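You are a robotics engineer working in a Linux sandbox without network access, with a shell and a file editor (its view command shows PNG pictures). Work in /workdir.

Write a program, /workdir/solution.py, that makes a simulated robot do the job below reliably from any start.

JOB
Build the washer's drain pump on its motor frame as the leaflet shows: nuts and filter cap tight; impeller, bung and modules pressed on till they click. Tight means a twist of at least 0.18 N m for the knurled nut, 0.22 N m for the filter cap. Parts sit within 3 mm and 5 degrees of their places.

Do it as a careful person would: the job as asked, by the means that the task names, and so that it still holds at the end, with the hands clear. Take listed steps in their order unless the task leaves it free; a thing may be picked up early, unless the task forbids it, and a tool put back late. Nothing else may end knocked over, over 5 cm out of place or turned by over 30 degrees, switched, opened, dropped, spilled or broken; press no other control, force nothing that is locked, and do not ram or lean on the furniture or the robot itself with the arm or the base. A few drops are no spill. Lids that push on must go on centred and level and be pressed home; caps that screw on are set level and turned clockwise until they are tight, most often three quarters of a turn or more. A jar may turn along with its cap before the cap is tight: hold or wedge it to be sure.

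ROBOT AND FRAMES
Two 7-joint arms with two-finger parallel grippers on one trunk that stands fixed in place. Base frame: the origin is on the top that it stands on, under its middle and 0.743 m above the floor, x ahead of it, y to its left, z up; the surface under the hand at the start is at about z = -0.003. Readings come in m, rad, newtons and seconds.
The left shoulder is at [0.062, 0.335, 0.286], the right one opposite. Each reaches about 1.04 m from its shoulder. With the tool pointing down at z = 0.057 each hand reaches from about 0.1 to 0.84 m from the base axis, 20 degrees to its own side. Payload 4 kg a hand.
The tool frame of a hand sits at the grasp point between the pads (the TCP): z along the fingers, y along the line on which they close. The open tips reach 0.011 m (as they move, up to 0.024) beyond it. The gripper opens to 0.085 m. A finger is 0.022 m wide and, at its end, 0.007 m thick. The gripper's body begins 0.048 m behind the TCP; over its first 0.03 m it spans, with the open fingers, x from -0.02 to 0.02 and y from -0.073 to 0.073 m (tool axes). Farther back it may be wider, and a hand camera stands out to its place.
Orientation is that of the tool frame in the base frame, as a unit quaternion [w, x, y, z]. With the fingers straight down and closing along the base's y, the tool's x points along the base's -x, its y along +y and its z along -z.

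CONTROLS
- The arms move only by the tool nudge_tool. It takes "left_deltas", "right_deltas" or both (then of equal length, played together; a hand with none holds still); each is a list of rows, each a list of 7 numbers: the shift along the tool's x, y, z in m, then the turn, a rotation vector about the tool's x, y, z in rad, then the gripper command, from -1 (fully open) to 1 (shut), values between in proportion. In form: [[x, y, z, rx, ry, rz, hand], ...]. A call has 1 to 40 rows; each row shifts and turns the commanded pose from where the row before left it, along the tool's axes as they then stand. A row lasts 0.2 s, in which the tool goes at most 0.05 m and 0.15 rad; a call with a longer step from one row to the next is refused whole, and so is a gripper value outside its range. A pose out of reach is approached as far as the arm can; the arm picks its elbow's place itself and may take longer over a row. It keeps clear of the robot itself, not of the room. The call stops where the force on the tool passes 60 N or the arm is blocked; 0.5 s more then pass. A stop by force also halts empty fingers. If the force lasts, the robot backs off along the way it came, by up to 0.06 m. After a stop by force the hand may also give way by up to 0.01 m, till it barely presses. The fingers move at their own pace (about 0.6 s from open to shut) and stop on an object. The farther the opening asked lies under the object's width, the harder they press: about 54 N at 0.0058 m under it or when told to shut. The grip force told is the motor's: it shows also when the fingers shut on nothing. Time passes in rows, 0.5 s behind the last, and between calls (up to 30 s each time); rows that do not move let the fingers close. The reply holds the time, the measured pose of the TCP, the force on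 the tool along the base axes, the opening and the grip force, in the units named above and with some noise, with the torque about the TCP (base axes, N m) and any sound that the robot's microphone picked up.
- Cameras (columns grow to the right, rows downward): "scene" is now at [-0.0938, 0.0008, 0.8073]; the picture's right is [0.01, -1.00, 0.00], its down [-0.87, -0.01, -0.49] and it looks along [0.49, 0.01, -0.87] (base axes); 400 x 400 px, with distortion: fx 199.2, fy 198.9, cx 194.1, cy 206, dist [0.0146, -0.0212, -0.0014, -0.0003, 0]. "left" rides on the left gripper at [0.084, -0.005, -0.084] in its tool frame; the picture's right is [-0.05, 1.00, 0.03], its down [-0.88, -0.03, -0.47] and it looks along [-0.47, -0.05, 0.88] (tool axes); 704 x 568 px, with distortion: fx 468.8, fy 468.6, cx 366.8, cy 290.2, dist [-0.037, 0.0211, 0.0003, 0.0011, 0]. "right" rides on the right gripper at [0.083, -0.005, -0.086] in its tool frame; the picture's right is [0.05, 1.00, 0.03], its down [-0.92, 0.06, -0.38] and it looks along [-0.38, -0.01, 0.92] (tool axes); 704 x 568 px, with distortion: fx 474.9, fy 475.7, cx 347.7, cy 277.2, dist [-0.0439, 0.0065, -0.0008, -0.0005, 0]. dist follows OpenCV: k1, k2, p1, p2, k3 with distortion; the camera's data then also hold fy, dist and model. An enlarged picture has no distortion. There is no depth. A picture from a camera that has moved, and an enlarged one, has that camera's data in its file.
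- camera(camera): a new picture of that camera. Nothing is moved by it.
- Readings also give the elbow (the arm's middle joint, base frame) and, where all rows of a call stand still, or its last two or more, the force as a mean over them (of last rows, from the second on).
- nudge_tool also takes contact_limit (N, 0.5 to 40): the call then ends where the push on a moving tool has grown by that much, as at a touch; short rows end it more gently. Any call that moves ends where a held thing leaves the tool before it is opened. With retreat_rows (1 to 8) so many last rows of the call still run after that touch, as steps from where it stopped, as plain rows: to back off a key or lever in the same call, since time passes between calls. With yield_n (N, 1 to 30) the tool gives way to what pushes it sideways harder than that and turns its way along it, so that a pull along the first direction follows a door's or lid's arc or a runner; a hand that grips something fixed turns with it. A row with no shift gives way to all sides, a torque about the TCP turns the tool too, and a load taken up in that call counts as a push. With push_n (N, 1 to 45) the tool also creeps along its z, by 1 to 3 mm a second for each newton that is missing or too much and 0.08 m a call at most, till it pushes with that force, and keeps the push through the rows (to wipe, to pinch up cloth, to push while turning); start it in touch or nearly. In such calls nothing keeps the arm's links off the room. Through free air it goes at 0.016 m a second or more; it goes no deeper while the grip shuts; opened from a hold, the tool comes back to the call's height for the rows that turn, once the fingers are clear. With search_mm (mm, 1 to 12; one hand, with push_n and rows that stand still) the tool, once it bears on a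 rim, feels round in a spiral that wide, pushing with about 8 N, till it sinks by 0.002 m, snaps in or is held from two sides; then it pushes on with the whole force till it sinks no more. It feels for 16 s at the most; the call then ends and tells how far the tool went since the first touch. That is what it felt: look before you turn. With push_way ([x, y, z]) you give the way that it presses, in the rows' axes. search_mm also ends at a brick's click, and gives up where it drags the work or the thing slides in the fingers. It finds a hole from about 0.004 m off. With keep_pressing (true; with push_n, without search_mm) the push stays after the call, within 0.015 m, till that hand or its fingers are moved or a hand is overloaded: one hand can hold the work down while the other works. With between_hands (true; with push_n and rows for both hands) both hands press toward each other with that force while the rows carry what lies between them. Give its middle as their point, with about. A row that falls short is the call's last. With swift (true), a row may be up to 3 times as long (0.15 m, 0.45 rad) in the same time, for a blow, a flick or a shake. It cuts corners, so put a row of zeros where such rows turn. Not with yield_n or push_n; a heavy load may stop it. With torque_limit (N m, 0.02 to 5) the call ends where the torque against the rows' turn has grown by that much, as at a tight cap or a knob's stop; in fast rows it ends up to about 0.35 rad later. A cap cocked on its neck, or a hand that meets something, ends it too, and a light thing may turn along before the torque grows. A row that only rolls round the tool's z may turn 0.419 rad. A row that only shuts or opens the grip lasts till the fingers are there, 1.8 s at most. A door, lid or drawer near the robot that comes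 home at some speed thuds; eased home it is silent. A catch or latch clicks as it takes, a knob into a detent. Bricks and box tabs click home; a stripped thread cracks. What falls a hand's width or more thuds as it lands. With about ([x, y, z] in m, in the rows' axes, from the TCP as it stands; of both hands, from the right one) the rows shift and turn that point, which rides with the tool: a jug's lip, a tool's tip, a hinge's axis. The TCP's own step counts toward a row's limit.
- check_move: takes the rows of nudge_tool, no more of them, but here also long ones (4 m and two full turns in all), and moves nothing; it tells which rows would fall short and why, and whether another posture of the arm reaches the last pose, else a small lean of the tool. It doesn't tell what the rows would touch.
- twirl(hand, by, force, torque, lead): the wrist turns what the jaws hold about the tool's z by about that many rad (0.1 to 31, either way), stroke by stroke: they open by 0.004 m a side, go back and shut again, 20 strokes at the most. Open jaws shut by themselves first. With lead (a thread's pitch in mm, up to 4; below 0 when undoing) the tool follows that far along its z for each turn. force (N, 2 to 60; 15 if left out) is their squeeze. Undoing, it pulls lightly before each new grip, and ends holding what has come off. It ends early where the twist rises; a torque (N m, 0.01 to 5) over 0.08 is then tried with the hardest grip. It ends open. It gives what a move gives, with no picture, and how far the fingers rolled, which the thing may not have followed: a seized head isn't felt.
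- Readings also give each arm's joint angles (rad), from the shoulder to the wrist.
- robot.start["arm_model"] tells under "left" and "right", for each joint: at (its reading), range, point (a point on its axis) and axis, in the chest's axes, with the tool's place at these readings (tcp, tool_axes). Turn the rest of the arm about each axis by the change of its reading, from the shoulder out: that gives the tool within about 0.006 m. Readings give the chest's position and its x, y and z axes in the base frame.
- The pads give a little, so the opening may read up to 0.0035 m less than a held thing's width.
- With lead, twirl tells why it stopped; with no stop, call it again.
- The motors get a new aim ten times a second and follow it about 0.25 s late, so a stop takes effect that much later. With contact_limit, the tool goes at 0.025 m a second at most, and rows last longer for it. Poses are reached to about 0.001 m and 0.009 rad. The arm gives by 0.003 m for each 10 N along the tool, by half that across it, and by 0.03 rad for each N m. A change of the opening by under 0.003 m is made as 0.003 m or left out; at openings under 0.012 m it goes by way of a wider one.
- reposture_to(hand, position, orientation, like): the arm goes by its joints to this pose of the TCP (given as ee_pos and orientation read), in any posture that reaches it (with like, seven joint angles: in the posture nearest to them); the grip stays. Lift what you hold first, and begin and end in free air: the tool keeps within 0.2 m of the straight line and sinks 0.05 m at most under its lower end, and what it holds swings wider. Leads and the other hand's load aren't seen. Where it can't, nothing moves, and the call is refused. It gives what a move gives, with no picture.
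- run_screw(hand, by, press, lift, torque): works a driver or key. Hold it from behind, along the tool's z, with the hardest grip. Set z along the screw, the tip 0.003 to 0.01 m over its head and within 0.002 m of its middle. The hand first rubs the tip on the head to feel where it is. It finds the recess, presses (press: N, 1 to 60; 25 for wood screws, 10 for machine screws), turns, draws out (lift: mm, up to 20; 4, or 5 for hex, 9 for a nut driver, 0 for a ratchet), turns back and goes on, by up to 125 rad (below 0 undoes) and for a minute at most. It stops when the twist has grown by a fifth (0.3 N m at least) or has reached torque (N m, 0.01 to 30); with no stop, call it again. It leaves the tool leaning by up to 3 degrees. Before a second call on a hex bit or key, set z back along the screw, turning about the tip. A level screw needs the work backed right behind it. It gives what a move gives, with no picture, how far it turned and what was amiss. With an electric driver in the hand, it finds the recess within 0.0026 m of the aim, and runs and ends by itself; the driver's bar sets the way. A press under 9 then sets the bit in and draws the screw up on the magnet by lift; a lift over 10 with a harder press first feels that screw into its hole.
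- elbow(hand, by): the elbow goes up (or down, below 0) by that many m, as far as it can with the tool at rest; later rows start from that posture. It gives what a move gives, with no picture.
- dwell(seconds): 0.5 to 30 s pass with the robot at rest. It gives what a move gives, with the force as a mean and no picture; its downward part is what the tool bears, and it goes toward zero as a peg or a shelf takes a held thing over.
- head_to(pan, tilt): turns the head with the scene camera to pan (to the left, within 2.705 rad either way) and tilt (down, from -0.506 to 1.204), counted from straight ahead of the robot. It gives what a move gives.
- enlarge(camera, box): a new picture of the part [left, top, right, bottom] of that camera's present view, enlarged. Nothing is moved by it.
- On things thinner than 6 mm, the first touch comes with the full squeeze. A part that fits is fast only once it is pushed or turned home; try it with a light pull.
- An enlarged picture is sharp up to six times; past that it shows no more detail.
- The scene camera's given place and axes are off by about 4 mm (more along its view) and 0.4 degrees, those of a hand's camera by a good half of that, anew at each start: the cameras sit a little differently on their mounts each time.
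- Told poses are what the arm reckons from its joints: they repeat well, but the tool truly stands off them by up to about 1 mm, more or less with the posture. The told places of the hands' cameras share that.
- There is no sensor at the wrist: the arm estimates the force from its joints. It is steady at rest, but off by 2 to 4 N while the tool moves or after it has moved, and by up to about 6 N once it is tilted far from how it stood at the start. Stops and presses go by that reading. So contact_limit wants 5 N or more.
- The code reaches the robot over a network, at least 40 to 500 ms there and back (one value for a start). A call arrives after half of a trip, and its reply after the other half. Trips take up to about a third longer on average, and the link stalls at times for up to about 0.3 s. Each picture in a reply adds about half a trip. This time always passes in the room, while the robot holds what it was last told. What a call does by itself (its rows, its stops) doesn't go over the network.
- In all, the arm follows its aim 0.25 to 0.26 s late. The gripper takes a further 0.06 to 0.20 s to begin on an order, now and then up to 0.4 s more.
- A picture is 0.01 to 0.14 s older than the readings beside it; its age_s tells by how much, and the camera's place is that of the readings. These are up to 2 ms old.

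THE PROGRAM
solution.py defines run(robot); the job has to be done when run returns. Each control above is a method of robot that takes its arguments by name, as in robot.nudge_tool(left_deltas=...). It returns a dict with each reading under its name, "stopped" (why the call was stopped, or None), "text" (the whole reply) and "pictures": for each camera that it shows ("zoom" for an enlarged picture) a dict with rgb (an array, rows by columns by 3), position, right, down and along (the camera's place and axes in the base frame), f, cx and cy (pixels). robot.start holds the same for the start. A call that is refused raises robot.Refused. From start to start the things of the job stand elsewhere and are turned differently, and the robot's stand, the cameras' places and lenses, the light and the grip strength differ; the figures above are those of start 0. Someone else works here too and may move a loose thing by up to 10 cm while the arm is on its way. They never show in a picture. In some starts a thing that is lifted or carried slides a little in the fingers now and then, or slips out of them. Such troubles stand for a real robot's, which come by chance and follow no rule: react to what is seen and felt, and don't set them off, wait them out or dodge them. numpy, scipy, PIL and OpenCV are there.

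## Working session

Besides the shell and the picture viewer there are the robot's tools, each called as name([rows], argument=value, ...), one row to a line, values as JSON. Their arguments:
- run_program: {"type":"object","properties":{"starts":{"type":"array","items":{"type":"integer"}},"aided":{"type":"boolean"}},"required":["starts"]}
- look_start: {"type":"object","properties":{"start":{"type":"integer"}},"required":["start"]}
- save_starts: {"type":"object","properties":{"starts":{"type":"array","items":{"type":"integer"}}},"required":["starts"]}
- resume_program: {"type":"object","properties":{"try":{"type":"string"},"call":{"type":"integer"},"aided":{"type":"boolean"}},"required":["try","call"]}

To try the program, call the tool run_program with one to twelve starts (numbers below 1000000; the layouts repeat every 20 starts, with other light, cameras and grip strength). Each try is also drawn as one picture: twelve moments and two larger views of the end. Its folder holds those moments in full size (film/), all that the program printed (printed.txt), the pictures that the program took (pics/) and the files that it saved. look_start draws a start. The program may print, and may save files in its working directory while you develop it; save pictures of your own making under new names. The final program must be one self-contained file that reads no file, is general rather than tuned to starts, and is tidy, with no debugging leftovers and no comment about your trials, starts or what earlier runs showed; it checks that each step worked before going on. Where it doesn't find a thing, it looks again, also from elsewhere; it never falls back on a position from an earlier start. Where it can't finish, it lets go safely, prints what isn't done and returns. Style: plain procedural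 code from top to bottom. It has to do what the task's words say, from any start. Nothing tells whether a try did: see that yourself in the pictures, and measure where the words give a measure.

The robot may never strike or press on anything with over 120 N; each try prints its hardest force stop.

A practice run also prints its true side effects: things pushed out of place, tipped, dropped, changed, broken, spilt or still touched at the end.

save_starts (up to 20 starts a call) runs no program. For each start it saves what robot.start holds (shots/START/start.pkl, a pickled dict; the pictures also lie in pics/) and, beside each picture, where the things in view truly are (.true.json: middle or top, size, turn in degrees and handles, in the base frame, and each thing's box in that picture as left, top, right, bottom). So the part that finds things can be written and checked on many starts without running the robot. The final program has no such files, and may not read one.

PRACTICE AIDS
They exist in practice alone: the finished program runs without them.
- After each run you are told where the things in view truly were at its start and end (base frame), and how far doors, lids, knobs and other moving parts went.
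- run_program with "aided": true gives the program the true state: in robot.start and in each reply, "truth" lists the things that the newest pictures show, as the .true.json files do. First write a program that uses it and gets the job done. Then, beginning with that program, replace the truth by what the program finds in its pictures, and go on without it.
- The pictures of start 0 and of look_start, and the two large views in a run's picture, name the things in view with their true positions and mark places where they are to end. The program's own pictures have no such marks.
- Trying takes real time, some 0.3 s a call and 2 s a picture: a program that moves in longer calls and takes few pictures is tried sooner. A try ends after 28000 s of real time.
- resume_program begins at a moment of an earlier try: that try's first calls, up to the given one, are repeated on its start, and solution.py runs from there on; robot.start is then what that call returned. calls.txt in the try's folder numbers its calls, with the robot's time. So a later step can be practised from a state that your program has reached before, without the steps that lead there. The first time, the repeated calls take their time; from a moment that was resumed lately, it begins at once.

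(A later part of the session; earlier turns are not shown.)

```bash
cd /workdir && cat src/10_geom.py src/20_parts.py src/25_hand.py
```

```text
from contextlib import suppress

import cv2
import numpy as np
from scipy import ndimage
from scipy.optimize import least_squares
from scipy.spatial.transform import Rotation

MM = 0.001
X, Y, Z = np.eye(3)
HANDS = ("left", "right")


# ---------------------------------------------------------------- poses (4 x 4 matrices)

def turn(vector):
    return cv2.Rodrigues(np.asarray(vector, float))[0]


def turn_vector(matrix):
    return Rotation.from_matrix(matrix[:3, :3]).as_rotvec()


def pose(place=(0, 0, 0), axes=np.eye(3)):
    result = np.eye(4)
    result[:3, :3], result[:3, 3] = axes, place
    return result


def spin(vector):
    return pose(axes=turn(vector))


def inverse(a):
    return pose(-a[:3, :3].T @ a[:3, 3], a[:3, :3].T)


def apply(a, points):
    return points @ a[:3, :3].T + a[:3, 3]


def raised(a, height):
    return pose(height * Z) @ a


def yaw_of(a):
    return np.arctan2(a[1, 0], a[0, 0])


def wrap(angle, period=2 * np.pi):
    return (angle + period / 2) % period - period / 2


def length(vectors):
    return np.linalg.norm(vectors, axis=-1)


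def unit(vectors):
    return vectors / (length(vectors)[..., None] + 1e-12)


def gap(a, b):
    """Distance and angle between two poses."""
    return length(a[:3, 3] - b[:3, 3]), length(turn_vector(inverse(a) @ b))


# ---------------------------------------------------------------- shapes
# A shape is a list of convex solids. Each has corner points, bounding planes, the planes of
# its bore (if any) and rims: closed runs of points that show as edges from one side.

def circle(radius, height, count=40):
    angles = np.arange(count) * 2 * np.pi / count
    return np.c_[radius * np.cos(angles), radius * np.sin(angles), np.full(count, float(height))]


def oblong(half_x, half_y, height):
    return np.array([[half_x, half_y, height], [-half_x, half_y, height],
                     [-half_x, -half_y, height], [half_x, -half_y, height]], float)


def walls(outline):
    normals = unit(np.cross(np.roll(outline, -1, 0) - outline, Z))
    return np.c_[normals, -(normals * outline).sum(1)]


def solid(points, outline, low, high, bore, rims, at):
    planes = np.vstack([walls(outline), [0, 0, 1, -high], [0, 0, -1, low]])
    body = dict(points=np.vstack(points), planes=planes, rims=rims,
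                bore=np.zeros((0, 4)) if bore is None else walls(bore))
    return placed([body], pose((*at, 0)))


def disc(radius, low, high, bevel=0.0, bore=0.0, at=(0, 0)):
    points = [circle(radius - bevel, low), circle(radius, low + bevel),
              circle(radius, high - bevel), circle(radius - bevel, high)]
    rims = []
    for height, side in ((high, 1), (low, -1)):
        rings = {(radius, bevel), (radius - bevel, 0.0)} | ({(bore, 0.9), (bore + 0.9, 0.0)} if bore else set())
        rims += [(circle(size, height - side * sunk), side * Z) for size, sunk in sorted(rings)]
    return solid(points, circle(radius - bevel / 2, 0, 20), low, high,
                 circle(1.02 * bore + 0.9, 0, 20) if bore else None, rims, at)


def block(size_x, size_y, low, high, rounding=0.0, hole=(0, 0), at=(0, 0)):
    half_x, half_y = size_x / 2 - rounding, size_y / 2 - rounding
    core = np.vstack([oblong(half_x, half_y, low + rounding), oblong(half_x, half_y, high - rounding)])
    ball = np.vstack([circle(np.cos(a), np.sin(a), 12) for a in np.radians(range(-90, 91, 30))])
    points = (core[:, None] + rounding * ball).reshape(-1, 3) if rounding else core
    edge = 0.7 * rounding
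    rims = []
    for height, side in ((high, 1), (low, -1)):
        if rounding < 0.7:
            rims.append((oblong(half_x + edge, half_y + edge, height - side * (rounding - edge)), side * Z))
        if hole[0]:
            rims.append((oblong(hole[0] / 2, hole[1] / 2, height), side * Z))
    return solid([points], oblong(half_x + edge, half_y + edge, 0), low + rounding - edge,
                 high - rounding + edge, oblong(hole[0] / 2, hole[1] / 2, 0) if hole[0] else None, rims, at)


def placed(shape, a, scale=1.0):
    a = a * [scale, scale, scale, 1]
    back = np.linalg.inv(a)

    def moved(planes):
        return planes @ back / length(planes @ back[:, :3])[:, None]
    return [dict(points=apply(a, body["points"]), planes=moved(body["planes"]), bore=moved(body["bore"]),
                 rims=[(apply(a, rim), a[:3, :3] @ side / scale) for rim, side in body["rims"]])
            for body in shape]


def pair(shape):
    """The shape and its mirror image across the plane x = 0."""
    return shape + placed(shape, pose(axes=np.diag([-1, 1, 1])))


def corners(shape):
    return np.vstack([body["points"] for body in shape])


def hidden(points, eye, shape, owner=None):
    """Which points the solids hide from the eye; owner names a solid that a point ignores."""
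    result = np.zeros(len(points), bool)
    rays = unit(eye - points)
    for index, body in enumerate(shape):
        middle = body["points"].mean(0)
        reach = length(body["points"] - middle).max()
        near = ~result & (length(np.cross(middle - points, rays)) < reach)
        near = np.flatnonzero(near if owner is None else near & (owner != index))
        normals, offsets = body["planes"][:, :3], body["planes"][:, 3] + 0.08 * MM
        slope = rays[near] @ normals.T + 1e-12
        crossing = -(points[near] @ normals.T + offsets) / slope
        enters = np.where(slope < 0, crossing, 0).max(1, initial=0)
        leaves = np.where(slope > 0, crossing, 9).min(1, initial=9)
        blocked = leaves > enters
        if len(body["bore"]):
            ends = points[near] + np.array([enters, leaves])[..., None] * rays[near]
            blocked &= (ends @ body["bore"][:, :3].T + body["bore"][:, 3]).max((0, 2), initial=0) > 0.08 * MM
        result[near] = blocked
    return result


# ---------------------------------------------------------------- the kit
# Sizes are in mm at scale 1. Each part stands on z = 0 the way up that it is fitted. The
# frame's x runs to the right along its length, its y to the back, away from the sockets.

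def ring(radius, bore, height):
    return disc(radius, 0, height, 0.5, bore)


SLOPE = np.radians(61)
SHAPES = {
    "frame": (block(209.2, 117.4, 0, 10, 1, at=(0, -9.1)) + block(156, 58, 10, 24, 0.5) + disc(3, 23, 42, 0.9)
              + pair(disc(3.7, 10, 11.3, at=(95, 40)) + disc(3.7, 10, 11.3, at=(95, -58.1))
                     + block(13, 13, 22, 54, 1.2, at=(29.7, 0)) + disc(7, 24, 56, at=(66, 0))
                     + disc(3, 55, 101.5, 0.8, at=(66, 0)) + block(26, 20, 10, 20, 1, at=(40, -55))
                     + block(9.3, 3.5, 19, 30, 0.7, at=(40, -55)))),
    "leaflet": placed(block(424, 304, -4, 0, at=(0, 152)), pose(2 * Z, turn(SLOPE * X))),
    "rotor": disc(11.5, 0, 29, 1) + disc(4, 28, 55, 0.5) + disc(3, 54, 64, 0.9),
    "coil": (block(28.2, 28.2, 0, 1.8, 0.3, (16.3, 16.3)) + block(27.1, 27.1, 1.8, 26.2, 0.3, (16.3, 16.3))
             + block(28.2, 28.2, 26.2, 28, 0.3, (16.3, 16.3))),
    "plate": block(158, 58, 0, 8, 0.3) + disc(19.4, 7, 21, 0.5, 16.6) + pair(disc(10, 7, 16, 0.5, 3.5, at=(66, 0))),
    "gasket": ring(28, 20, 8),
    "seal": ring(11, 4.3, 11),
    "impeller": disc(7.5, 0, 14, 1) + block(31, 3, 0.6, 12.6, 0.7) + block(3, 31, 0.6, 12.6, 0.7),
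    "housing": (ring(26, 19.9, 62) + block(156, 22, 0, 6, 0.3) + pair(disc(3.9, 5.9, 6.1, at=(66, 0)))
                + block(18, 30, 1.5, 19.4, 1, at=(0, -37.5)) + disc(4, 18, 29.5, 0.8, at=(0, -45))
                + placed(disc(11, 22, 53.5, 0.5) + disc(12, 46, 49), pose(30 * Z, turn(-np.pi / 2 * X)))),
    "buffer": ring(9, 3.5, 9),
    "nut": disc(13, 4.5, 15, 0.5, 3.4) + disc(7, 0, 5, 0.5, 3.4),
    "filter": disc(18.8, 0, 45, 1),
    "cap": disc(29.5, 0, 28, 1) + block(43.3, 12, 27, 42, 2),
    "capacitor": block(22, 15, 0, 26, 1.9),
    "cut-out": block(22, 15, 0, 26, 1.9),
    "bung": disc(8, 0, 18, 1),
}

# Ranges of hue (degrees), colour strength and brightness, all taken against the bench top.
ANY = (-999, 999)
PAINTS = {
    "red": ((0, 58), (0.45, 9), ANY),
    "copper": ((10, 62), (0.3, 9), (-9, -0.1)),
    "orange": ((38, 82), (0.45, 9), ANY),
    "yellow": ((63, 96), (0.3, 9), ANY),
    "brass": ((56, 94), (0.3, 9), ANY),
    "green": ((140, 220), (0.1, 0.5), (-9, -0.2)),
    "teal": ((186, 225), (0.28, 9), ANY),
    "blue": ((222, 262), (0.25, 9), ANY),
    "card": ((30, 95), (0.2, 9), ANY),
    "wood": ((15, 95), (0.11, 0.7), (-0.14, 9)),
    "cream": ((40, 130), (0.09, 0.35), (0, 9)),
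    "white": (ANY, (-9, 0.3), (0.14, 9)),
    "black": (ANY, (-9, 0.17), (-9, -0.42)),
}

# Per kind: its paints, how far its edges count without them, the width and height of the patch
# that it makes from above, the share of a turn after which it looks the same (0 if it is round),
# and which of its own directions may point down when it lies on the bench.
KINDS = {
    "frame": dict(paints="green", plain=0.6, patch=(190, 10), period=1, downs=[-Z]),
    "cap": dict(paints="blue", plain=0, patch=(58, 22), period=1 / 2, downs=[-Z, X, Y, unit(0.51 * Y + 0.86 * Z)]),
    "gasket": dict(paints="red", plain=0, patch=(80, 5), period=0, downs=[-Z]),
    "capacitor": dict(paints="blue", plain=0, patch=(23, 10), period=1 / 2, downs=[Y, X, -Z]),
    "cut-out": dict(paints="red", plain=0, patch=(23, 10), period=1 / 2, downs=[Y, X, -Z]),
    "seal": dict(paints="teal", plain=0, patch=(22, 7), period=0, downs=[-Z, Y]),
    "bung": dict(paints="orange", plain=0.1, patch=(16, 12), period=0, downs=[-Z, Y]),
    "impeller": dict(paints="yellow", plain=0.2, patch=(22, 10), period=1 / 4, downs=[-Z, Z, unit(X + Y)]),
    "nut": dict(paints="brass", plain=0.2, patch=(26, 12), period=0, downs=[-Z, Z, Y]),
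    "coil": dict(paints="copper cream white", plain=0.4, patch=(30, 20), period=1 / 4, downs=[-Z, Y]),
    "plate": dict(paints="cream white", plain=0.7, patch=(100, 12), period=1 / 2, downs=[-Z, Z]),
    "filter": dict(paints="white", plain=0.8, patch=(38, 36), period=0, downs=[-Z, Y]),
    "rotor": dict(paints="black", plain=0.2, patch=(23, 18), period=0, downs=[-Z, Y]),
    "buffer": dict(paints="black", plain=0.2, patch=(18, 6), period=0, downs=[-Z, Y]),
    "housing": dict(paints="black", plain=1, patch=(44, 50), period=1, downs=[-Z, *unit(np.array(
        [[0.52, -0.73, 0.45], [-0.52, -0.73, 0.45], [0.6, 0.57, 0.56], [-0.6, 0.57, 0.56]])), Z]),
}
# The share of the outline that usually shows, for the kinds whose edges are faint.
FAINT = {"housing": 0.65, "cap": 0.8, "plate": 0.9}
MODULES = ("capacitor", "cut-out")
CLICKS = MODULES + ("impeller", "bung")
THREADS = {"nut": (1.0, 0.33), "cap": (3.0, 0.38)}


def tip_reach(opening):
    """How far the finger tips stand beyond the TCP at this opening."""
    return np.sqrt(0.0575 ** 2 - (opening / 2 - 0.0057) ** 2) - 0.033


def finger_shape(opening):
    """Both fingers with their links, in the tool's frame."""
    tip, pad = tip_reach(opening) / MM, opening / 2 / MM
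    knuckle, root = np.array([0, pad + 25.5, tip - 51]), np.array([0, 53 + 0.25 * pad, -66 - 0.5 * pad])
    along = unit(knuckle - root)
    finger = (block(22, 7.5, tip - 38, tip, at=(0, pad + 3.75))
              + block(15, 8, tip - 40, tip - 6, at=(0, pad + 10))
              + block(31, 17, -62, tip - 36, at=(0, pad + 7.5))
              + placed(block(30, 16, -8, length(knuckle - root) + 8),
                       pose(root, np.array([X, np.cross(along, X), along]).T)))
    return placed(finger + placed(finger, spin(np.pi * Z)), np.eye(4), MM)


def wrist_shape(mount):
    """The gripper's body, the wrist and what rides on them, in the tool's frame."""
    body = (block(42, 100, -100, -58) + disc(44, -330, -98) + block(24, 40, -126, -86, at=(-45, 0))
            + block(50, 100, -165, -125, at=(55, 0)) + block(50, 12, -130, -100, at=(60, 0)))
    return placed(body, np.eye(4), MM) + placed(block(28, 28, -32, -2), mount, MM)
```

```bash
cd /workdir && cat src/30_fit.py src/35_find.py src/37_map.py
```

```text
# ---------------------------------------------------------------- fitting shapes to pictures
# A view holds an undistorted picture, its lens (f, centre) and the camera's pose (eye).

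def tones(rgb):
    """Log brightness and two log colour ratios; shade changes only the first of them."""
    red, green, blue = np.moveaxis(np.log(np.asarray(rgb, np.float32) + 20), -1, 0)
    return np.stack([(red + green + blue) / 3, red - green, (red + green) / 2 - blue], -1)


def project(view, points):
    local = apply(inverse(view["eye"]), points)
    return view["centre"] + view["f"] * local[..., :2] / np.maximum(local[..., 2:], 0.01)


def on_level(view, pixels, height):
    """Where the rays through these pixels meet a level plane."""
    flat = (np.asarray(pixels, float) - view["centre"]) / view["f"]
    rays = flat @ view["eye"][:3, :2].T + view["eye"][:3, 2]
    return view["eye"][:3, 3] + rays * (height - view["eye"][2, 3]) / np.minimum(rays[..., 2:], -0.05)


def in_picture(view, pixels, margin=2):
    return ((pixels >= margin) & (pixels < np.array(view["rgb"].shape[1::-1]) - 1 - margin)).all(-1)


def sample(image, pixels):
    return cv2.remap(image, np.asarray(pixels, np.float32), None, cv2.INTER_LINEAR,
                     borderMode=cv2.BORDER_REPLICATE)


def edges_of(view, shape, covers, spacing):
    """Visible points along a shape's edges, their normals in the picture, and which lie on outlines."""
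    eye = view["eye"][:3, 3]
    points, normals, owner = [], [], []
    for index, body in enumerate(shape):
        hull = cv2.convexHull(project(view, body["points"]).astype(np.float32), returnPoints=False)
        runs = [(body["points"][hull[:, 0]], index)]
        runs += [(rim, -1) for rim, side in body["rims"] if side @ unit(eye - rim.mean(0)) > 0.2]
        for run_points, whose in runs:
            closed = np.vstack([run_points, run_points[:1]])
            steps = np.diff(project(view, closed), axis=0)
            way = np.r_[0, np.cumsum(length(steps))]
            count = int(np.clip(way[-1] * length(closed[0] - eye) / view["f"] / spacing, 8, 400))
            stops = np.interp((np.arange(count) + 0.5) / count * way[-1], way, np.arange(len(way)))
            first = np.minimum(stops.astype(int), len(steps) - 1)
            points.append(closed[first] + (stops - first)[:, None] * (closed[first + 1] - closed[first]))
            normals.append(unit(steps[first][:, ::-1] * [1, -1]))
            owner.append(np.full(count, whose))
    points, normals, owner = np.vstack(points), np.vstack(normals), np.concatenate(owner)
    seen = in_picture(view, project(view, points))
    seen[seen] = ~hidden(points[seen], eye, shape + covers + view["fingers"], owner[seen])
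    return points[seen], normals[seen], owner[seen] >= 0


def nearest_edges(view, pixels, normals, reach):
    """Offsets along the normals to the likeliest edges in the picture, and their strengths (0 to 1)."""
    stride = max(1.0, reach / 6)
    offsets = np.arange(-int(2 * reach / stride) - 3, int(2 * reach / stride) + 4) * stride
    line = pixels[:, None] + offsets[:, None] * normals[:, None]
    sideways = (normals[:, ::-1] * [1, -1])[:, None] * stride
    profile = np.mean([sample(view["tones"], line + k * sideways) for k in (-2.4, -1.2, 0, 1.2, 2.4)], 0)
    slope = length((profile[:, 2:] - profile[:, :-2]) * [1, 1.3, 1.3])
    before, middle, after = slope[:, :-2], slope[:, 1:-1], slope[:, 2:]
    strength = middle ** 2 / (middle ** 2 + 0.05 ** 2)
    merit = strength * middle ** 0.3 * np.exp(-0.5 * (offsets[2:-2] / reach) ** 2)
    merit *= (middle >= before) & (middle > after)
    best = np.arange(len(pixels)), merit.argmax(1)
    shift = 0.5 * (after - before)[best] / np.maximum((2 * middle - before - after)[best], 1e-6)
    return offsets[2:-2][best[1]] + stride * np.clip(shift, -0.5, 0.5), strength[best] * (merit[best] > 0)


def fit(views, shape, start, play, covers=(), reach=2 * MM, axes=np.eye(3), pivot=None):
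    """Refine a shape's pose on the edges in the views. play gives how far it may be off: shifts
    along and turns about the given axes. Returns the pose and the share of its outline that was met."""
    result = start.copy()
    middle = (corners(shape).min(0) + corners(shape).max(0)) / 2 if pivot is None else pivot
    spacing = max(0.6 * MM, length(corners(shape) - middle).max() / 55)
    play = np.maximum(play, 1e-7)
    both = np.kron(np.eye(2), axes)
    reaches = [r for r in reach * 0.7 ** np.arange(12) if r > 0.2 * MM] + [0.18 * MM] * 2
    support = 0.0
    for reach in reaches:
        centre = apply(result, middle)
        rows = []
        for view in views:
            points, normals, outline = edges_of(view, placed(shape, result), list(covers), spacing)
            if len(points) < 8:
                continue
            local = apply(inverse(view["eye"]), points)
            pixel = local[:, 2] / view["f"]
            width = max(reach / pixel.mean(), 1.0)
            offset, strength = nearest_edges(view, project(view, points), normals, width)
            way = np.c_[normals, -(normals * local[:, :2]).sum(1) / local[:, 2]] @ view["eye"][:3, :3].T
            rows.append(np.c_[np.c_[way, np.cross(points - centre, way)] @ both, offset * pixel,
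                              width * pixel, strength, outline])
        if not rows:
            return start, 0.0
        rows = np.vstack(rows)
        slopes, (offset, width, strength, outline) = rows[:, :6], rows[:, 6:].T
        drift = np.r_[centre - apply(start, middle), turn_vector(result @ inverse(start))] @ both
        step = np.zeros(6)
        for tolerance in (1.5, 0.8, 0.5, 0.5):
            agree = strength / (1 + ((offset - slopes @ step) / (tolerance * width)) ** 2) ** 2
            weights = agree * (0.5 + 0.5 * outline) * spacing / (3 * MM) / (0.05 * MM + 0.25 * width) ** 2
            step = np.linalg.solve(slopes.T @ (weights[:, None] * slopes) + np.diag(play ** -2.0),
                                   slopes.T @ (weights * offset) - drift / play ** 2)
        met = np.abs(offset - slopes @ step) < np.maximum(width, 0.3 * MM)
        support = (strength * met * outline).sum() / max(outline.sum(), 8)
        step = both @ step
        result = pose(centre + step[:3], turn(step[3:])) @ pose(-centre) @ result
    return result, support


# ---------------------------------------------------------------- finding things on the bench

CORNER = np.array([-0.06, -0.84])
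world = dict(level=0.0, scale=0.96, cartons=np.zeros((420, 240), np.float32), frame=pose(-Z), leaflet=[])
parts = []


def shape_of(kind, a=np.eye(4)):
    return placed(SHAPES[kind], a, world["scale"] * MM)


def middle_of(kind):
    return corners(shape_of(kind))[:, 2].max() / 2 * Z


def size_of(kind):
    return length(np.ptp(corners(shape_of(kind)), axis=0))


def bottom_of(kind, a):
    return corners(shape_of(kind, a))[:, 2].min()


def grid(xs, ys):
    return np.stack(np.meshgrid(xs, ys), -1)


def against_bench(view):
    """Hue, colour strength and brightness of each pixel, taken against the bench top round it."""
    height, width = view["rgb"].shape[:2]
    small = view["tones"][4::8, 4::8]
    spots = on_level(view, grid(range(4, width, 8), range(4, height, 8)), world["level"])
    inside = 0.02 + ((np.abs(spots[..., 0] - 0.35) < 0.33) & (np.abs(spots[..., 1]) < 0.5))
    inside = inside * (small[..., 0] > np.percentile(small[..., 0], 70) - 0.7)
    tint = np.array([0.03, 0.1])
    for spread in (0.15, 0.1, 0.07, 0.05, 0.04):
        weights = inside * np.exp(-0.5 * (length(small[..., 1:] - tint) / spread) ** 2) + 1e-9
        tint = np.average(small[..., 1:].reshape(-1, 2), 0, weights.ravel())
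    light = np.median(small[..., 0][weights > 0.3 * weights.max()])
    blur = min(0.07 * view["f"] / 8 / np.median(length(spots - view["eye"][:3, 3])), 40)
    for _ in range(3):
        share = weights * np.exp(-0.5 * ((small[..., 0] - light) / 0.2) ** 2) + 1e-9
        light = cv2.GaussianBlur(share * small[..., 0], (0, 0), blur) / cv2.GaussianBlur(share, (0, 0), blur)
    colour = view["tones"][..., 1:] - np.float32(tint)
    return np.dstack([np.degrees(np.arctan2(colour[..., 1], colour[..., 0])) % 360, length(colour),
                      view["tones"][..., 0] - cv2.resize(np.float32(light), (width, height))])


def painted(view, paints):
    """How well each pixel agrees with one of these paints (0 to 1)."""
    if "colours" not in view:
        view["colours"] = against_bench(view)
        detail = length(view["tones"] - cv2.GaussianBlur(view["tones"], (0, 0), 1.5))
        view["detail"] = np.uint8(255 * np.clip(cv2.blur(detail, (5, 5)) / 0.02 - 0.4, 0, 1))
    if paints not in view:
        ranges = np.float32([PAINTS[name] for name in paints.split()])
        inside = [(np.minimum(view["colours"] - low, high - view["colours"]) / np.float32([10, 0.1, 0.16])).min(-1)
                  for low, high in ranges.transpose(0, 2, 1)]
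        view[paints] = np.uint8(255 * np.clip(0.5 + np.max(inside, 0), 0, 1))
    return view[paints] / np.float32(255)


def covered(view, pixels, shape, distance=2.0):
    """Which pixels show the shape within that distance of the camera."""
    eye = view["eye"][:3, 3]
    rays = unit((pixels - view["centre"]) / view["f"] @ view["eye"][:3, :2].T + view["eye"][:3, 2])
    return hidden(eye + distance * rays, eye, shape)


def distinct(found, distance, angle):
    """The (pose, score) entries, best first, without those that lie near a better one."""
    kept = []
    for where, score in sorted(found, key=lambda entry: -entry[1])[:30]:
        if not any(np.less(gap(where, better), (distance, angle)).all() for better, _ in kept):
            kept.append((where, score))
    return kept


def match(view, shape, poses, spread, paints, covers):
    """The poses, each shifted on the bench by up to spread to where its edges fit best; best first."""
    size = length(np.ptp(corners(shape), axis=0))
    middle = apply(poses[0], corners(shape).mean(0))
    pixel = length(middle - view["eye"][:3, 3]) / view["f"]
    step = max(1.0, min(size / 30, 0.001 + size / 80) / pixel)
    slack = int(spread / pixel / step) + 1
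    half = int(1.1 * size / pixel / step) + slack
    origin = project(view, middle) - half * step
    window = origin + step * grid(range(2 * half + 1), range(2 * half + 1))
    patch = sample(cv2.blur(view["tones"], (int(step) | 1,) * 2), window) * np.float32([1, 1.3, 1.3])
    slope_y, slope_x = np.gradient(patch, axis=(0, 1))
    field = ((slope_x + 1j * slope_y) ** 2).sum(-1)
    field *= 1 / (np.abs(field) + 0.3 * ndimage.maximum_filter(np.abs(field), 5) + 0.025 ** 2)
    if paints:
        field *= 0.4 + 0.6 * ndimage.maximum_filter(sample(painted(view, paints), window), 5)
    shifts = grid(range(-slack, slack + 1), range(-slack, slack + 1)).reshape(-1, 2)
    found = []
    for guess in poses:
        points, normals, outline = edges_of(view, placed(shape, guess), covers, 2 * pixel * step)
        cells = np.clip(np.int32((project(view, points) - origin) / step + 0.5), slack, 2 * half - slack)
        weights = (0.3 + 0.7 * outline) * (normals[:, 0] - 1j * normals[:, 1]) ** 2
        scores = (field.ravel()[(shifts[:, None] + cells) @ [1, 2 * half + 1]] @ weights).real
        place = on_level(view, project(view, middle) + step * shifts[scores.argmax()], middle[2])
        found.append((pose(place - middle) @ guess, scores.max() / (np.abs(weights).sum() + 8)))
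    return distinct(found, 9, 0.4)


def paint_share(view, shape, paints, covers):
    """How much better the paints fill the shape's outline than its surroundings, and how much of it shows."""
    outline = project(view, corners(shape))
    low, high = outline.min(0) - 0.15 * np.ptp(outline, axis=0), outline.max(0) + 0.15 * np.ptp(outline, axis=0)
    pixels = grid(*np.linspace(low, high, 28).T).reshape(-1, 2)
    inside = covered(view, pixels, shape)
    seen = in_picture(view, pixels) & ~covered(view, pixels, covers + view["fingers"],
                                               length(corners(shape).mean(0) - view["eye"][:3, 3]))
    values = sample(painted(view, paints), pixels[None])[0]
    shares = [(values * part).sum() / (part.sum() + 3) for part in (seen & inside, seen & ~inside)]
    return shares[0] - 0.7 * shares[1], (seen & inside).sum() / (inside.sum() + 1)


def resting(kind, place, down, yaw):
    """The pose of a part that lies on the bench with this direction of its own down, its middle over the place."""
    axis = np.cross(down, -Z) if abs(down[2]) < 0.99 else X
    axes = turn(yaw * Z) @ turn(unit(axis) * np.arccos(-unit(down)[2]))
    return pose([*(place - axes @ middle_of(kind))[:2], world["level"] - (corners(shape_of(kind)) @ axes[2]).min()], axes)


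def stances(kind, place, downs, step=None):
    """Poses in which a part may lie at the place, turned in steps."""
    step = step or np.clip(0.016 / np.ptp(corners(shape_of(kind))), 0.1, 0.27)
    return [resting(kind, place, down, yaw) for down in downs
            for yaw in np.arange(0, 6.2 * (KINDS[kind]["period"] if abs(down[2]) > 0.99 else 1) + 0.01, step)]


def likeness(view, kind, where, support, covers):
    """How well the view shows the part at a pose at which that share of its outline was met (0 to about 1)."""
    share, seen = paint_share(view, shape_of(kind, where), KINDS[kind]["paints"], covers)
    return support / FAINT.get(kind, 1) * np.clip(KINDS[kind]["plain"] + 1.7 * share, 0, 1) * min(1, 2 * seen)


def locate(view, kind, poses, spread, covers=()):
    """The pose near one of the given ones at which the view shows the part best, and a score (0 to 1)."""
    shape, paints, plain, covers = shape_of(kind), KINDS[kind]["paints"], KINDS[kind]["plain"], list(covers)
    size = length(np.ptp(corners(shape), axis=0))
    lift, tilt = (6 * MM, 0.1) if kind == "plate" else (0.05 * MM, 0.002)
    found = []
    for guess, _ in match(view, shape, poses, spread, plain < 0.5 and paints, covers)[:2]:
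        where, support = fit([view], shape, guess, [5 * MM, 5 * MM, lift, tilt, tilt, 0.15], covers, MM + size / 50)
        found.append((where, likeness(view, kind, where, support, covers)))
    return max(found, key=lambda entry: entry[1])


def silhouette(view, shape, margin):
    """Which pixels lie within the outlines of the shape's solids or that many pixels off them."""
    mask = np.zeros(view["rgb"].shape[:2], np.uint8)
    for body in shape:
        cv2.fillConvexPoly(mask, cv2.convexHull(np.int32(project(view, body["points"]))), 1)
    return cv2.dilate(mask, np.ones((2 * margin + 1,) * 2)) > 0


def seen_from_above(views, paints, height, covers):
    """Spots of a level 4 mm grid over the bench, and the paint that each view shows there (NaN if it does not)."""
    spots = CORNER + 4 * MM * (grid(range(240), range(420)) + 0.25)
    spots = np.dstack([spots, np.full(spots.shape[:2], world["level"] + height)])
    layers = []
    for view in views:
        image = np.where(silhouette(view, covers, 3) | silhouette(view, view["fingers"], 10),
                         np.float32(np.nan), painted(view, paints))
        pixels = project(view, spots)
        layers.append(np.where(in_picture(view, pixels), sample(image, pixels), np.nan))
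    return spots, np.array(layers)


def likely_places(views, kind, covers, count):
    """Places where the views show a patch of the part's paint and size; likeliest first."""
    width, height = KINDS[kind]["patch"]
    paint = 0
    for paints, weight in ((KINDS[kind]["paints"], 1), ("detail", KINDS[kind]["plain"] ** 2)):
        spots, layers = seen_from_above(views, paints, height * MM, covers)
        paint += weight * np.nansum(layers, 0) / (np.isfinite(layers).sum(0) + 0.5)
    paint *= world["cartons"] < 0.04
    merit = ndimage.gaussian_filter(paint, width / 12) - ndimage.gaussian_filter(paint, width / 4)
    peaks = (merit == ndimage.maximum_filter(merit, width // 4 | 1)) & (merit > 0.03)
    peaks &= (np.abs(spots[..., 0] - 0.41) < 0.41) & (np.abs(spots[..., 1]) < 0.66)
    return spots[peaks][np.argsort(-merit[peaks])[:count]]


def clarity(view, place, covers):
    """How well a view shows what lies round a place."""
    points = place + circle(0.025, 0, 8)
    seen = in_picture(view, project(view, points)) & ~hidden(points, view["eye"][:3, 3], covers + view["fingers"])
    return seen.mean() ** 2 * view["f"] / length(place - view["eye"][:3, 3])


def search(views, kind, downs, covers, count, places=12):
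    """Up to count poses at which the views agree on such a part, with their scores; best first."""
    found = []
    for place in likely_places(views, kind, covers, places):
        if sum(score > 0.7 for _, score in distinct(found, 0.012, 9)) >= count:
            break
        best = sorted(views, key=lambda view: -clarity(view, place, covers))[:3]
        spread = 0.006 + min(0.25 * np.ptp(corners(shape_of(kind))), 0.03)
        where, score = max((locate(view, kind, stances(kind, place, downs), spread, covers) for view in best[:2]),
                           key=lambda entry: entry[1])
        if score > 0.3:
            scores = sorted(locate(view, kind, [where], 3 * MM, covers)[1] for view in best)
            found.append((where, (scores[-1] + scores[-min(2, len(scores))]) / 2))
    return distinct(found, 0.012, 9)


def likely_points(views, kind, count):
    """Points at any height at which several views show a patch of the part's paint and size; likeliest first."""
    width, points, merits = min(KINDS[kind]["patch"][0], 56), [], []
    for height in np.arange(0.005, 0.17, 0.005):
        spots, layers = seen_from_above(views, KINDS[kind]["paints"], height, [])
        narrow, wide = (ndimage.gaussian_filter(np.nan_to_num(layers), (0, blur, blur)) for blur in (width / 12, width / 4))
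        merit = np.where(np.isfinite(layers), narrow - wide, 1).min(0)
        merits.append(merit * (np.isfinite(layers).sum(0) > 1) * (world["cartons"] < 0.04))
        points.append(spots)
    merits = np.array(merits)
    peaks = (merits == ndimage.maximum_filter(merits, (7, 5, 5))) & (merits > 0.02)
    return np.array(points)[peaks][np.argsort(-merits[peaks])[:count]]


def search_askew(views, kind, covers, guesses):
    """Poses and scores for a part that may lie on or against something, any way up."""
    shape, size, found = shape_of(kind), size_of(kind), []
    ways = [spin(tilt * axis) @ spin(yaw * Z) @ pose(-middle_of(kind)) for tilt in np.linspace(0, np.pi, 9)
            for axis in circle(1, 0, 1 + int(14 * np.sin(tilt))) for yaw in np.arange(0, 6 * KINDS[kind]["period"] + 0.1, 0.39)]
    for guess in guesses + list(likely_points(views, kind, 8)):
        clear = sorted(views, key=lambda view: -clarity(view, guess if guess.ndim == 1 else guess[:3, 3], covers))[:3]
        starts = [(guess, 0)] if guess.ndim == 2 else match(
            clear[0], shape, [pose(guess) @ way for way in ways], 0.003 + size / 8, KINDS[kind]["paints"], covers)
        for where, _ in starts[:5]:
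            for reach in (2 * MM + size / 20, MM + size / 50):
                where, _ = fit(clear, shape, where, [8 * MM] * 3 + [0.3] * 3, covers, reach)
            scores = sorted(locate(view, kind, [where], MM, covers)[1] for view in clear)
            if bottom_of(kind, where) > world["level"] - 0.003:
                found.append((where, np.mean(scores[-2:]) - 0.05 + 0.02 * where[2, 2]))
        if any(score > 0.75 for _, score in found):
            break
    return found


def sightings(views, kind):
    """Poses at which the views seem to show such a part, flat on the bench or else askew, with scores; best first."""
    covers = things()
    found = distinct([entry for down in KINDS[kind]["downs"] for entry in search(views, kind, [down], covers, 1)], 0.012, 0.5)
    if len(views) > 1 and not any(score > 0.85 for _, score in found):
        found += search_askew(views, kind, covers, [where for where, _ in found[:2]])
    return distinct(found, 0.015, 9)


# ---------------------------------------------------------------- what is in the way
# The bench is mapped as heights over its top, on a grid of 2 mm.

CELL = 2 * MM
MARGINS = np.array([0, 2, 4, 6, 10, 16, 22]) * MM


def rise_across(views, points):
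    """How much the brightness rises from column to column of a grid of points, over all rows and views."""
    rises = []
    for view in views:
        pixels = project(view, points)
        light = sample(np.where(silhouette(view, view["fingers"], 10), np.float32(np.nan), view["tones"][..., 0]), pixels)
        light = np.where(in_picture(view, pixels), light, np.nan)
        rises.append(np.tanh(ndimage.correlate1d(light, [-0.5] * 5 + [0] + [0.5] * 5)))
    return np.nansum(rises, (0, 1)) / (np.isfinite(rises).sum((0, 1)) + 5)


def find_leaflet(views):
    """The shape of the leaflet's board, which leans back behind the frame."""
    backs, sides = np.arange(0.07, 0.22, 0.002), np.arange(-0.34, 0.34, 0.002)
    strip = backs[:, None] * Y + np.linspace(-0.12, 0.12, 25)[:, None, None] * X
    turns = [world["frame"] @ spin(angle * Z) for angle in np.arange(-0.2, 0.2, 0.015)]
    rises = np.array([rise_across(views, apply(turned, strip + 2 * MM * Z)) for turned in turns])
    foot = turns[rises.max(1).argmax()] @ pose(backs[rises.max(0).argmax()] * Y)
    rises = rise_across(views, apply(foot @ spin(SLOPE * X), sides[:, None] * X + np.linspace(0.01, 0.2, 30)[:, None, None] * Y))
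    widths = sides - sides[:, None]
    merits = (rises[:, None] - rises) * (np.abs(widths - 0.41) < 0.04)
    left, right = sides[merits.max(1).argmax()], sides[merits.max(0).argmax()]
    return placed(SHAPES["leaflet"], foot @ pose((left + right) / 2 * X), (right - left) / 424)


def carton_heights(views, paints, covers):
    """Heights of the cartons: they stand as high as all views show card, or labels within card."""
    for view in views:
        card = cv2.morphologyEx(np.uint8(painted(view, paints) > 0.5), cv2.MORPH_OPEN, np.ones((3, 3)))
        regions, _ = ndimage.label(~(cv2.dilate(card, np.ones((5, 5))) > 0) & ~silhouette(view, view["fingers"], 8))
        view["carton"] = cv2.erode(np.uint8(255 * ((np.bincount(regions.ravel()) < 28000)[regions] | (regions == 0))),
                                   np.ones((5, 5)))
    standing, heights = True, np.float32(0)
    for height in np.arange(0.003, 0.23, 0.015):
        _, layers = seen_from_above(views, "carton", height, covers)
        standing = standing & ~(layers < 0.5).any(0) & (layers > 0.5).any(0)
        heights = heights + np.float32(0.015) * standing
    heights = cv2.morphologyEx(heights, cv2.MORPH_CLOSE, np.ones((5, 5)))
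    cores = cv2.morphologyEx(np.uint8(heights > 0.04), cv2.MORPH_OPEN, np.ones((9, 9)))
    return cv2.dilate(heights, np.ones((5, 5))) * (heights > 0) * cv2.dilate(cores, np.ones((9, 9)))


def wood_heights(views, covers):
    """Heights of the flat wooden things on the bench."""
    _, layers = seen_from_above(views, "wood", 0.011, covers)
    regions, _ = ndimage.label(np.nansum(layers, 0) > 0.5 * (np.isfinite(layers).sum(0) + 0.5))
    return np.float32(0.012) * ndimage.binary_dilation((np.bincount(regions.ravel()) > 12)[regions] & (regions > 0))


def height_map(shape):
    """The heights of cartons and wood with the solids of a shape added."""
    heights = cv2.resize(world["cartons"], None, fx=2, fy=2, interpolation=cv2.INTER_NEAREST)
    for body in shape:
        outline = cv2.convexHull(np.int32((body["points"][:, :2] - CORNER) / CELL + 0.5))
        cells = cv2.findNonZero(cv2.fillConvexPoly(np.zeros(heights.shape, np.uint8), outline, 1))
        if cells is not None:
            (columns, rows), roof = cells[:, 0].T, body["planes"][body["planes"][:, 2] > 0.1]
            tops = (-((CORNER + CELL * cells[:, 0]) @ roof[:, :2].T + roof[:, 3]) / roof[:, 2]).min(1)
            heights[rows, columns] = np.maximum(heights[rows, columns], tops - world["level"])
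    return heights


def things(without=None):
    """The shapes of the frame, the leaflet and every part whose place is known, but for one."""
    known = [part for part in parts if part is not without and part["pose"] is not None]
    return sum((shape_of(part["kind"], part["pose"]) for part in known),
               shape_of("frame", world["frame"]) + world["leaflet"])


def obstacles(without=None):
    """Height maps of the robot's own stands and all things but one, widened by each of the margins."""
    stands = sum((disc(75, 0, 330, at=place[:2] / MM) for place in (shoulder("left"), shoulder("right"), -0.03 * X)), [])
    heights = height_map(things(without) + placed(stands, np.eye(4), MM))
    return np.array([cv2.dilate(heights, cv2.getStructuringElement(cv2.MORPH_ELLIPSE, (2 * cells + 1,) * 2))
                     for cells in np.int32(np.round(MARGINS / CELL))])


def depths_in(maps, points):
    """How far the points lie under the surface of each height map."""
    columns, rows = np.clip(np.int32((points[:, :2] - CORNER) / CELL + 0.5), 0, np.array(maps.shape[:-3:-1]) - 1).T
    return maps[..., rows, columns] + world["level"] - points[:, 2]


def skin(shape, spacing):
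    """Points all over the surface of a shape."""
    points = []
    for body in shape:
        spans = [np.linspace(low, high, int((high - low) / spacing) + 2)
                 for low, high in zip(body["points"].min(0), body["points"].max(0))]
        lattice = np.stack(np.meshgrid(*spans), -1).reshape(-1, 3)
        outside = (lattice @ body["planes"][:, :3].T + body["planes"][:, 3]).max(1)
        points += [lattice[(outside < 0.5 * MM) & (outside > -0.7 * spacing)],
                   body["points"][::1 + len(body["points"]) // 70]]
    return np.vstack(points)


def hand_points(hand, opening):
    return np.vstack([skin(finger_shape(opening), 7 * MM), skin(wrist_shape(arms[hand]["mount"]), 16 * MM)])


def crowding(maps, target, points):
    """How near these points of the tool come to anything at the target: 0 if well clear, from 1 on in touch."""
    wanted = np.interp(-points[:, 2], [0, 0.09], [0.007, 0.026])
    depths = depths_in(maps, apply(target, points))
    near = depths + np.minimum(MARGINS[:, None], wanted - 0.007) > 0
    return (near * np.clip(1 - MARGINS[:, None] / wanted, 0, 1) ** 2).max() + max(depths[0].max(), 0) / 0.01
```

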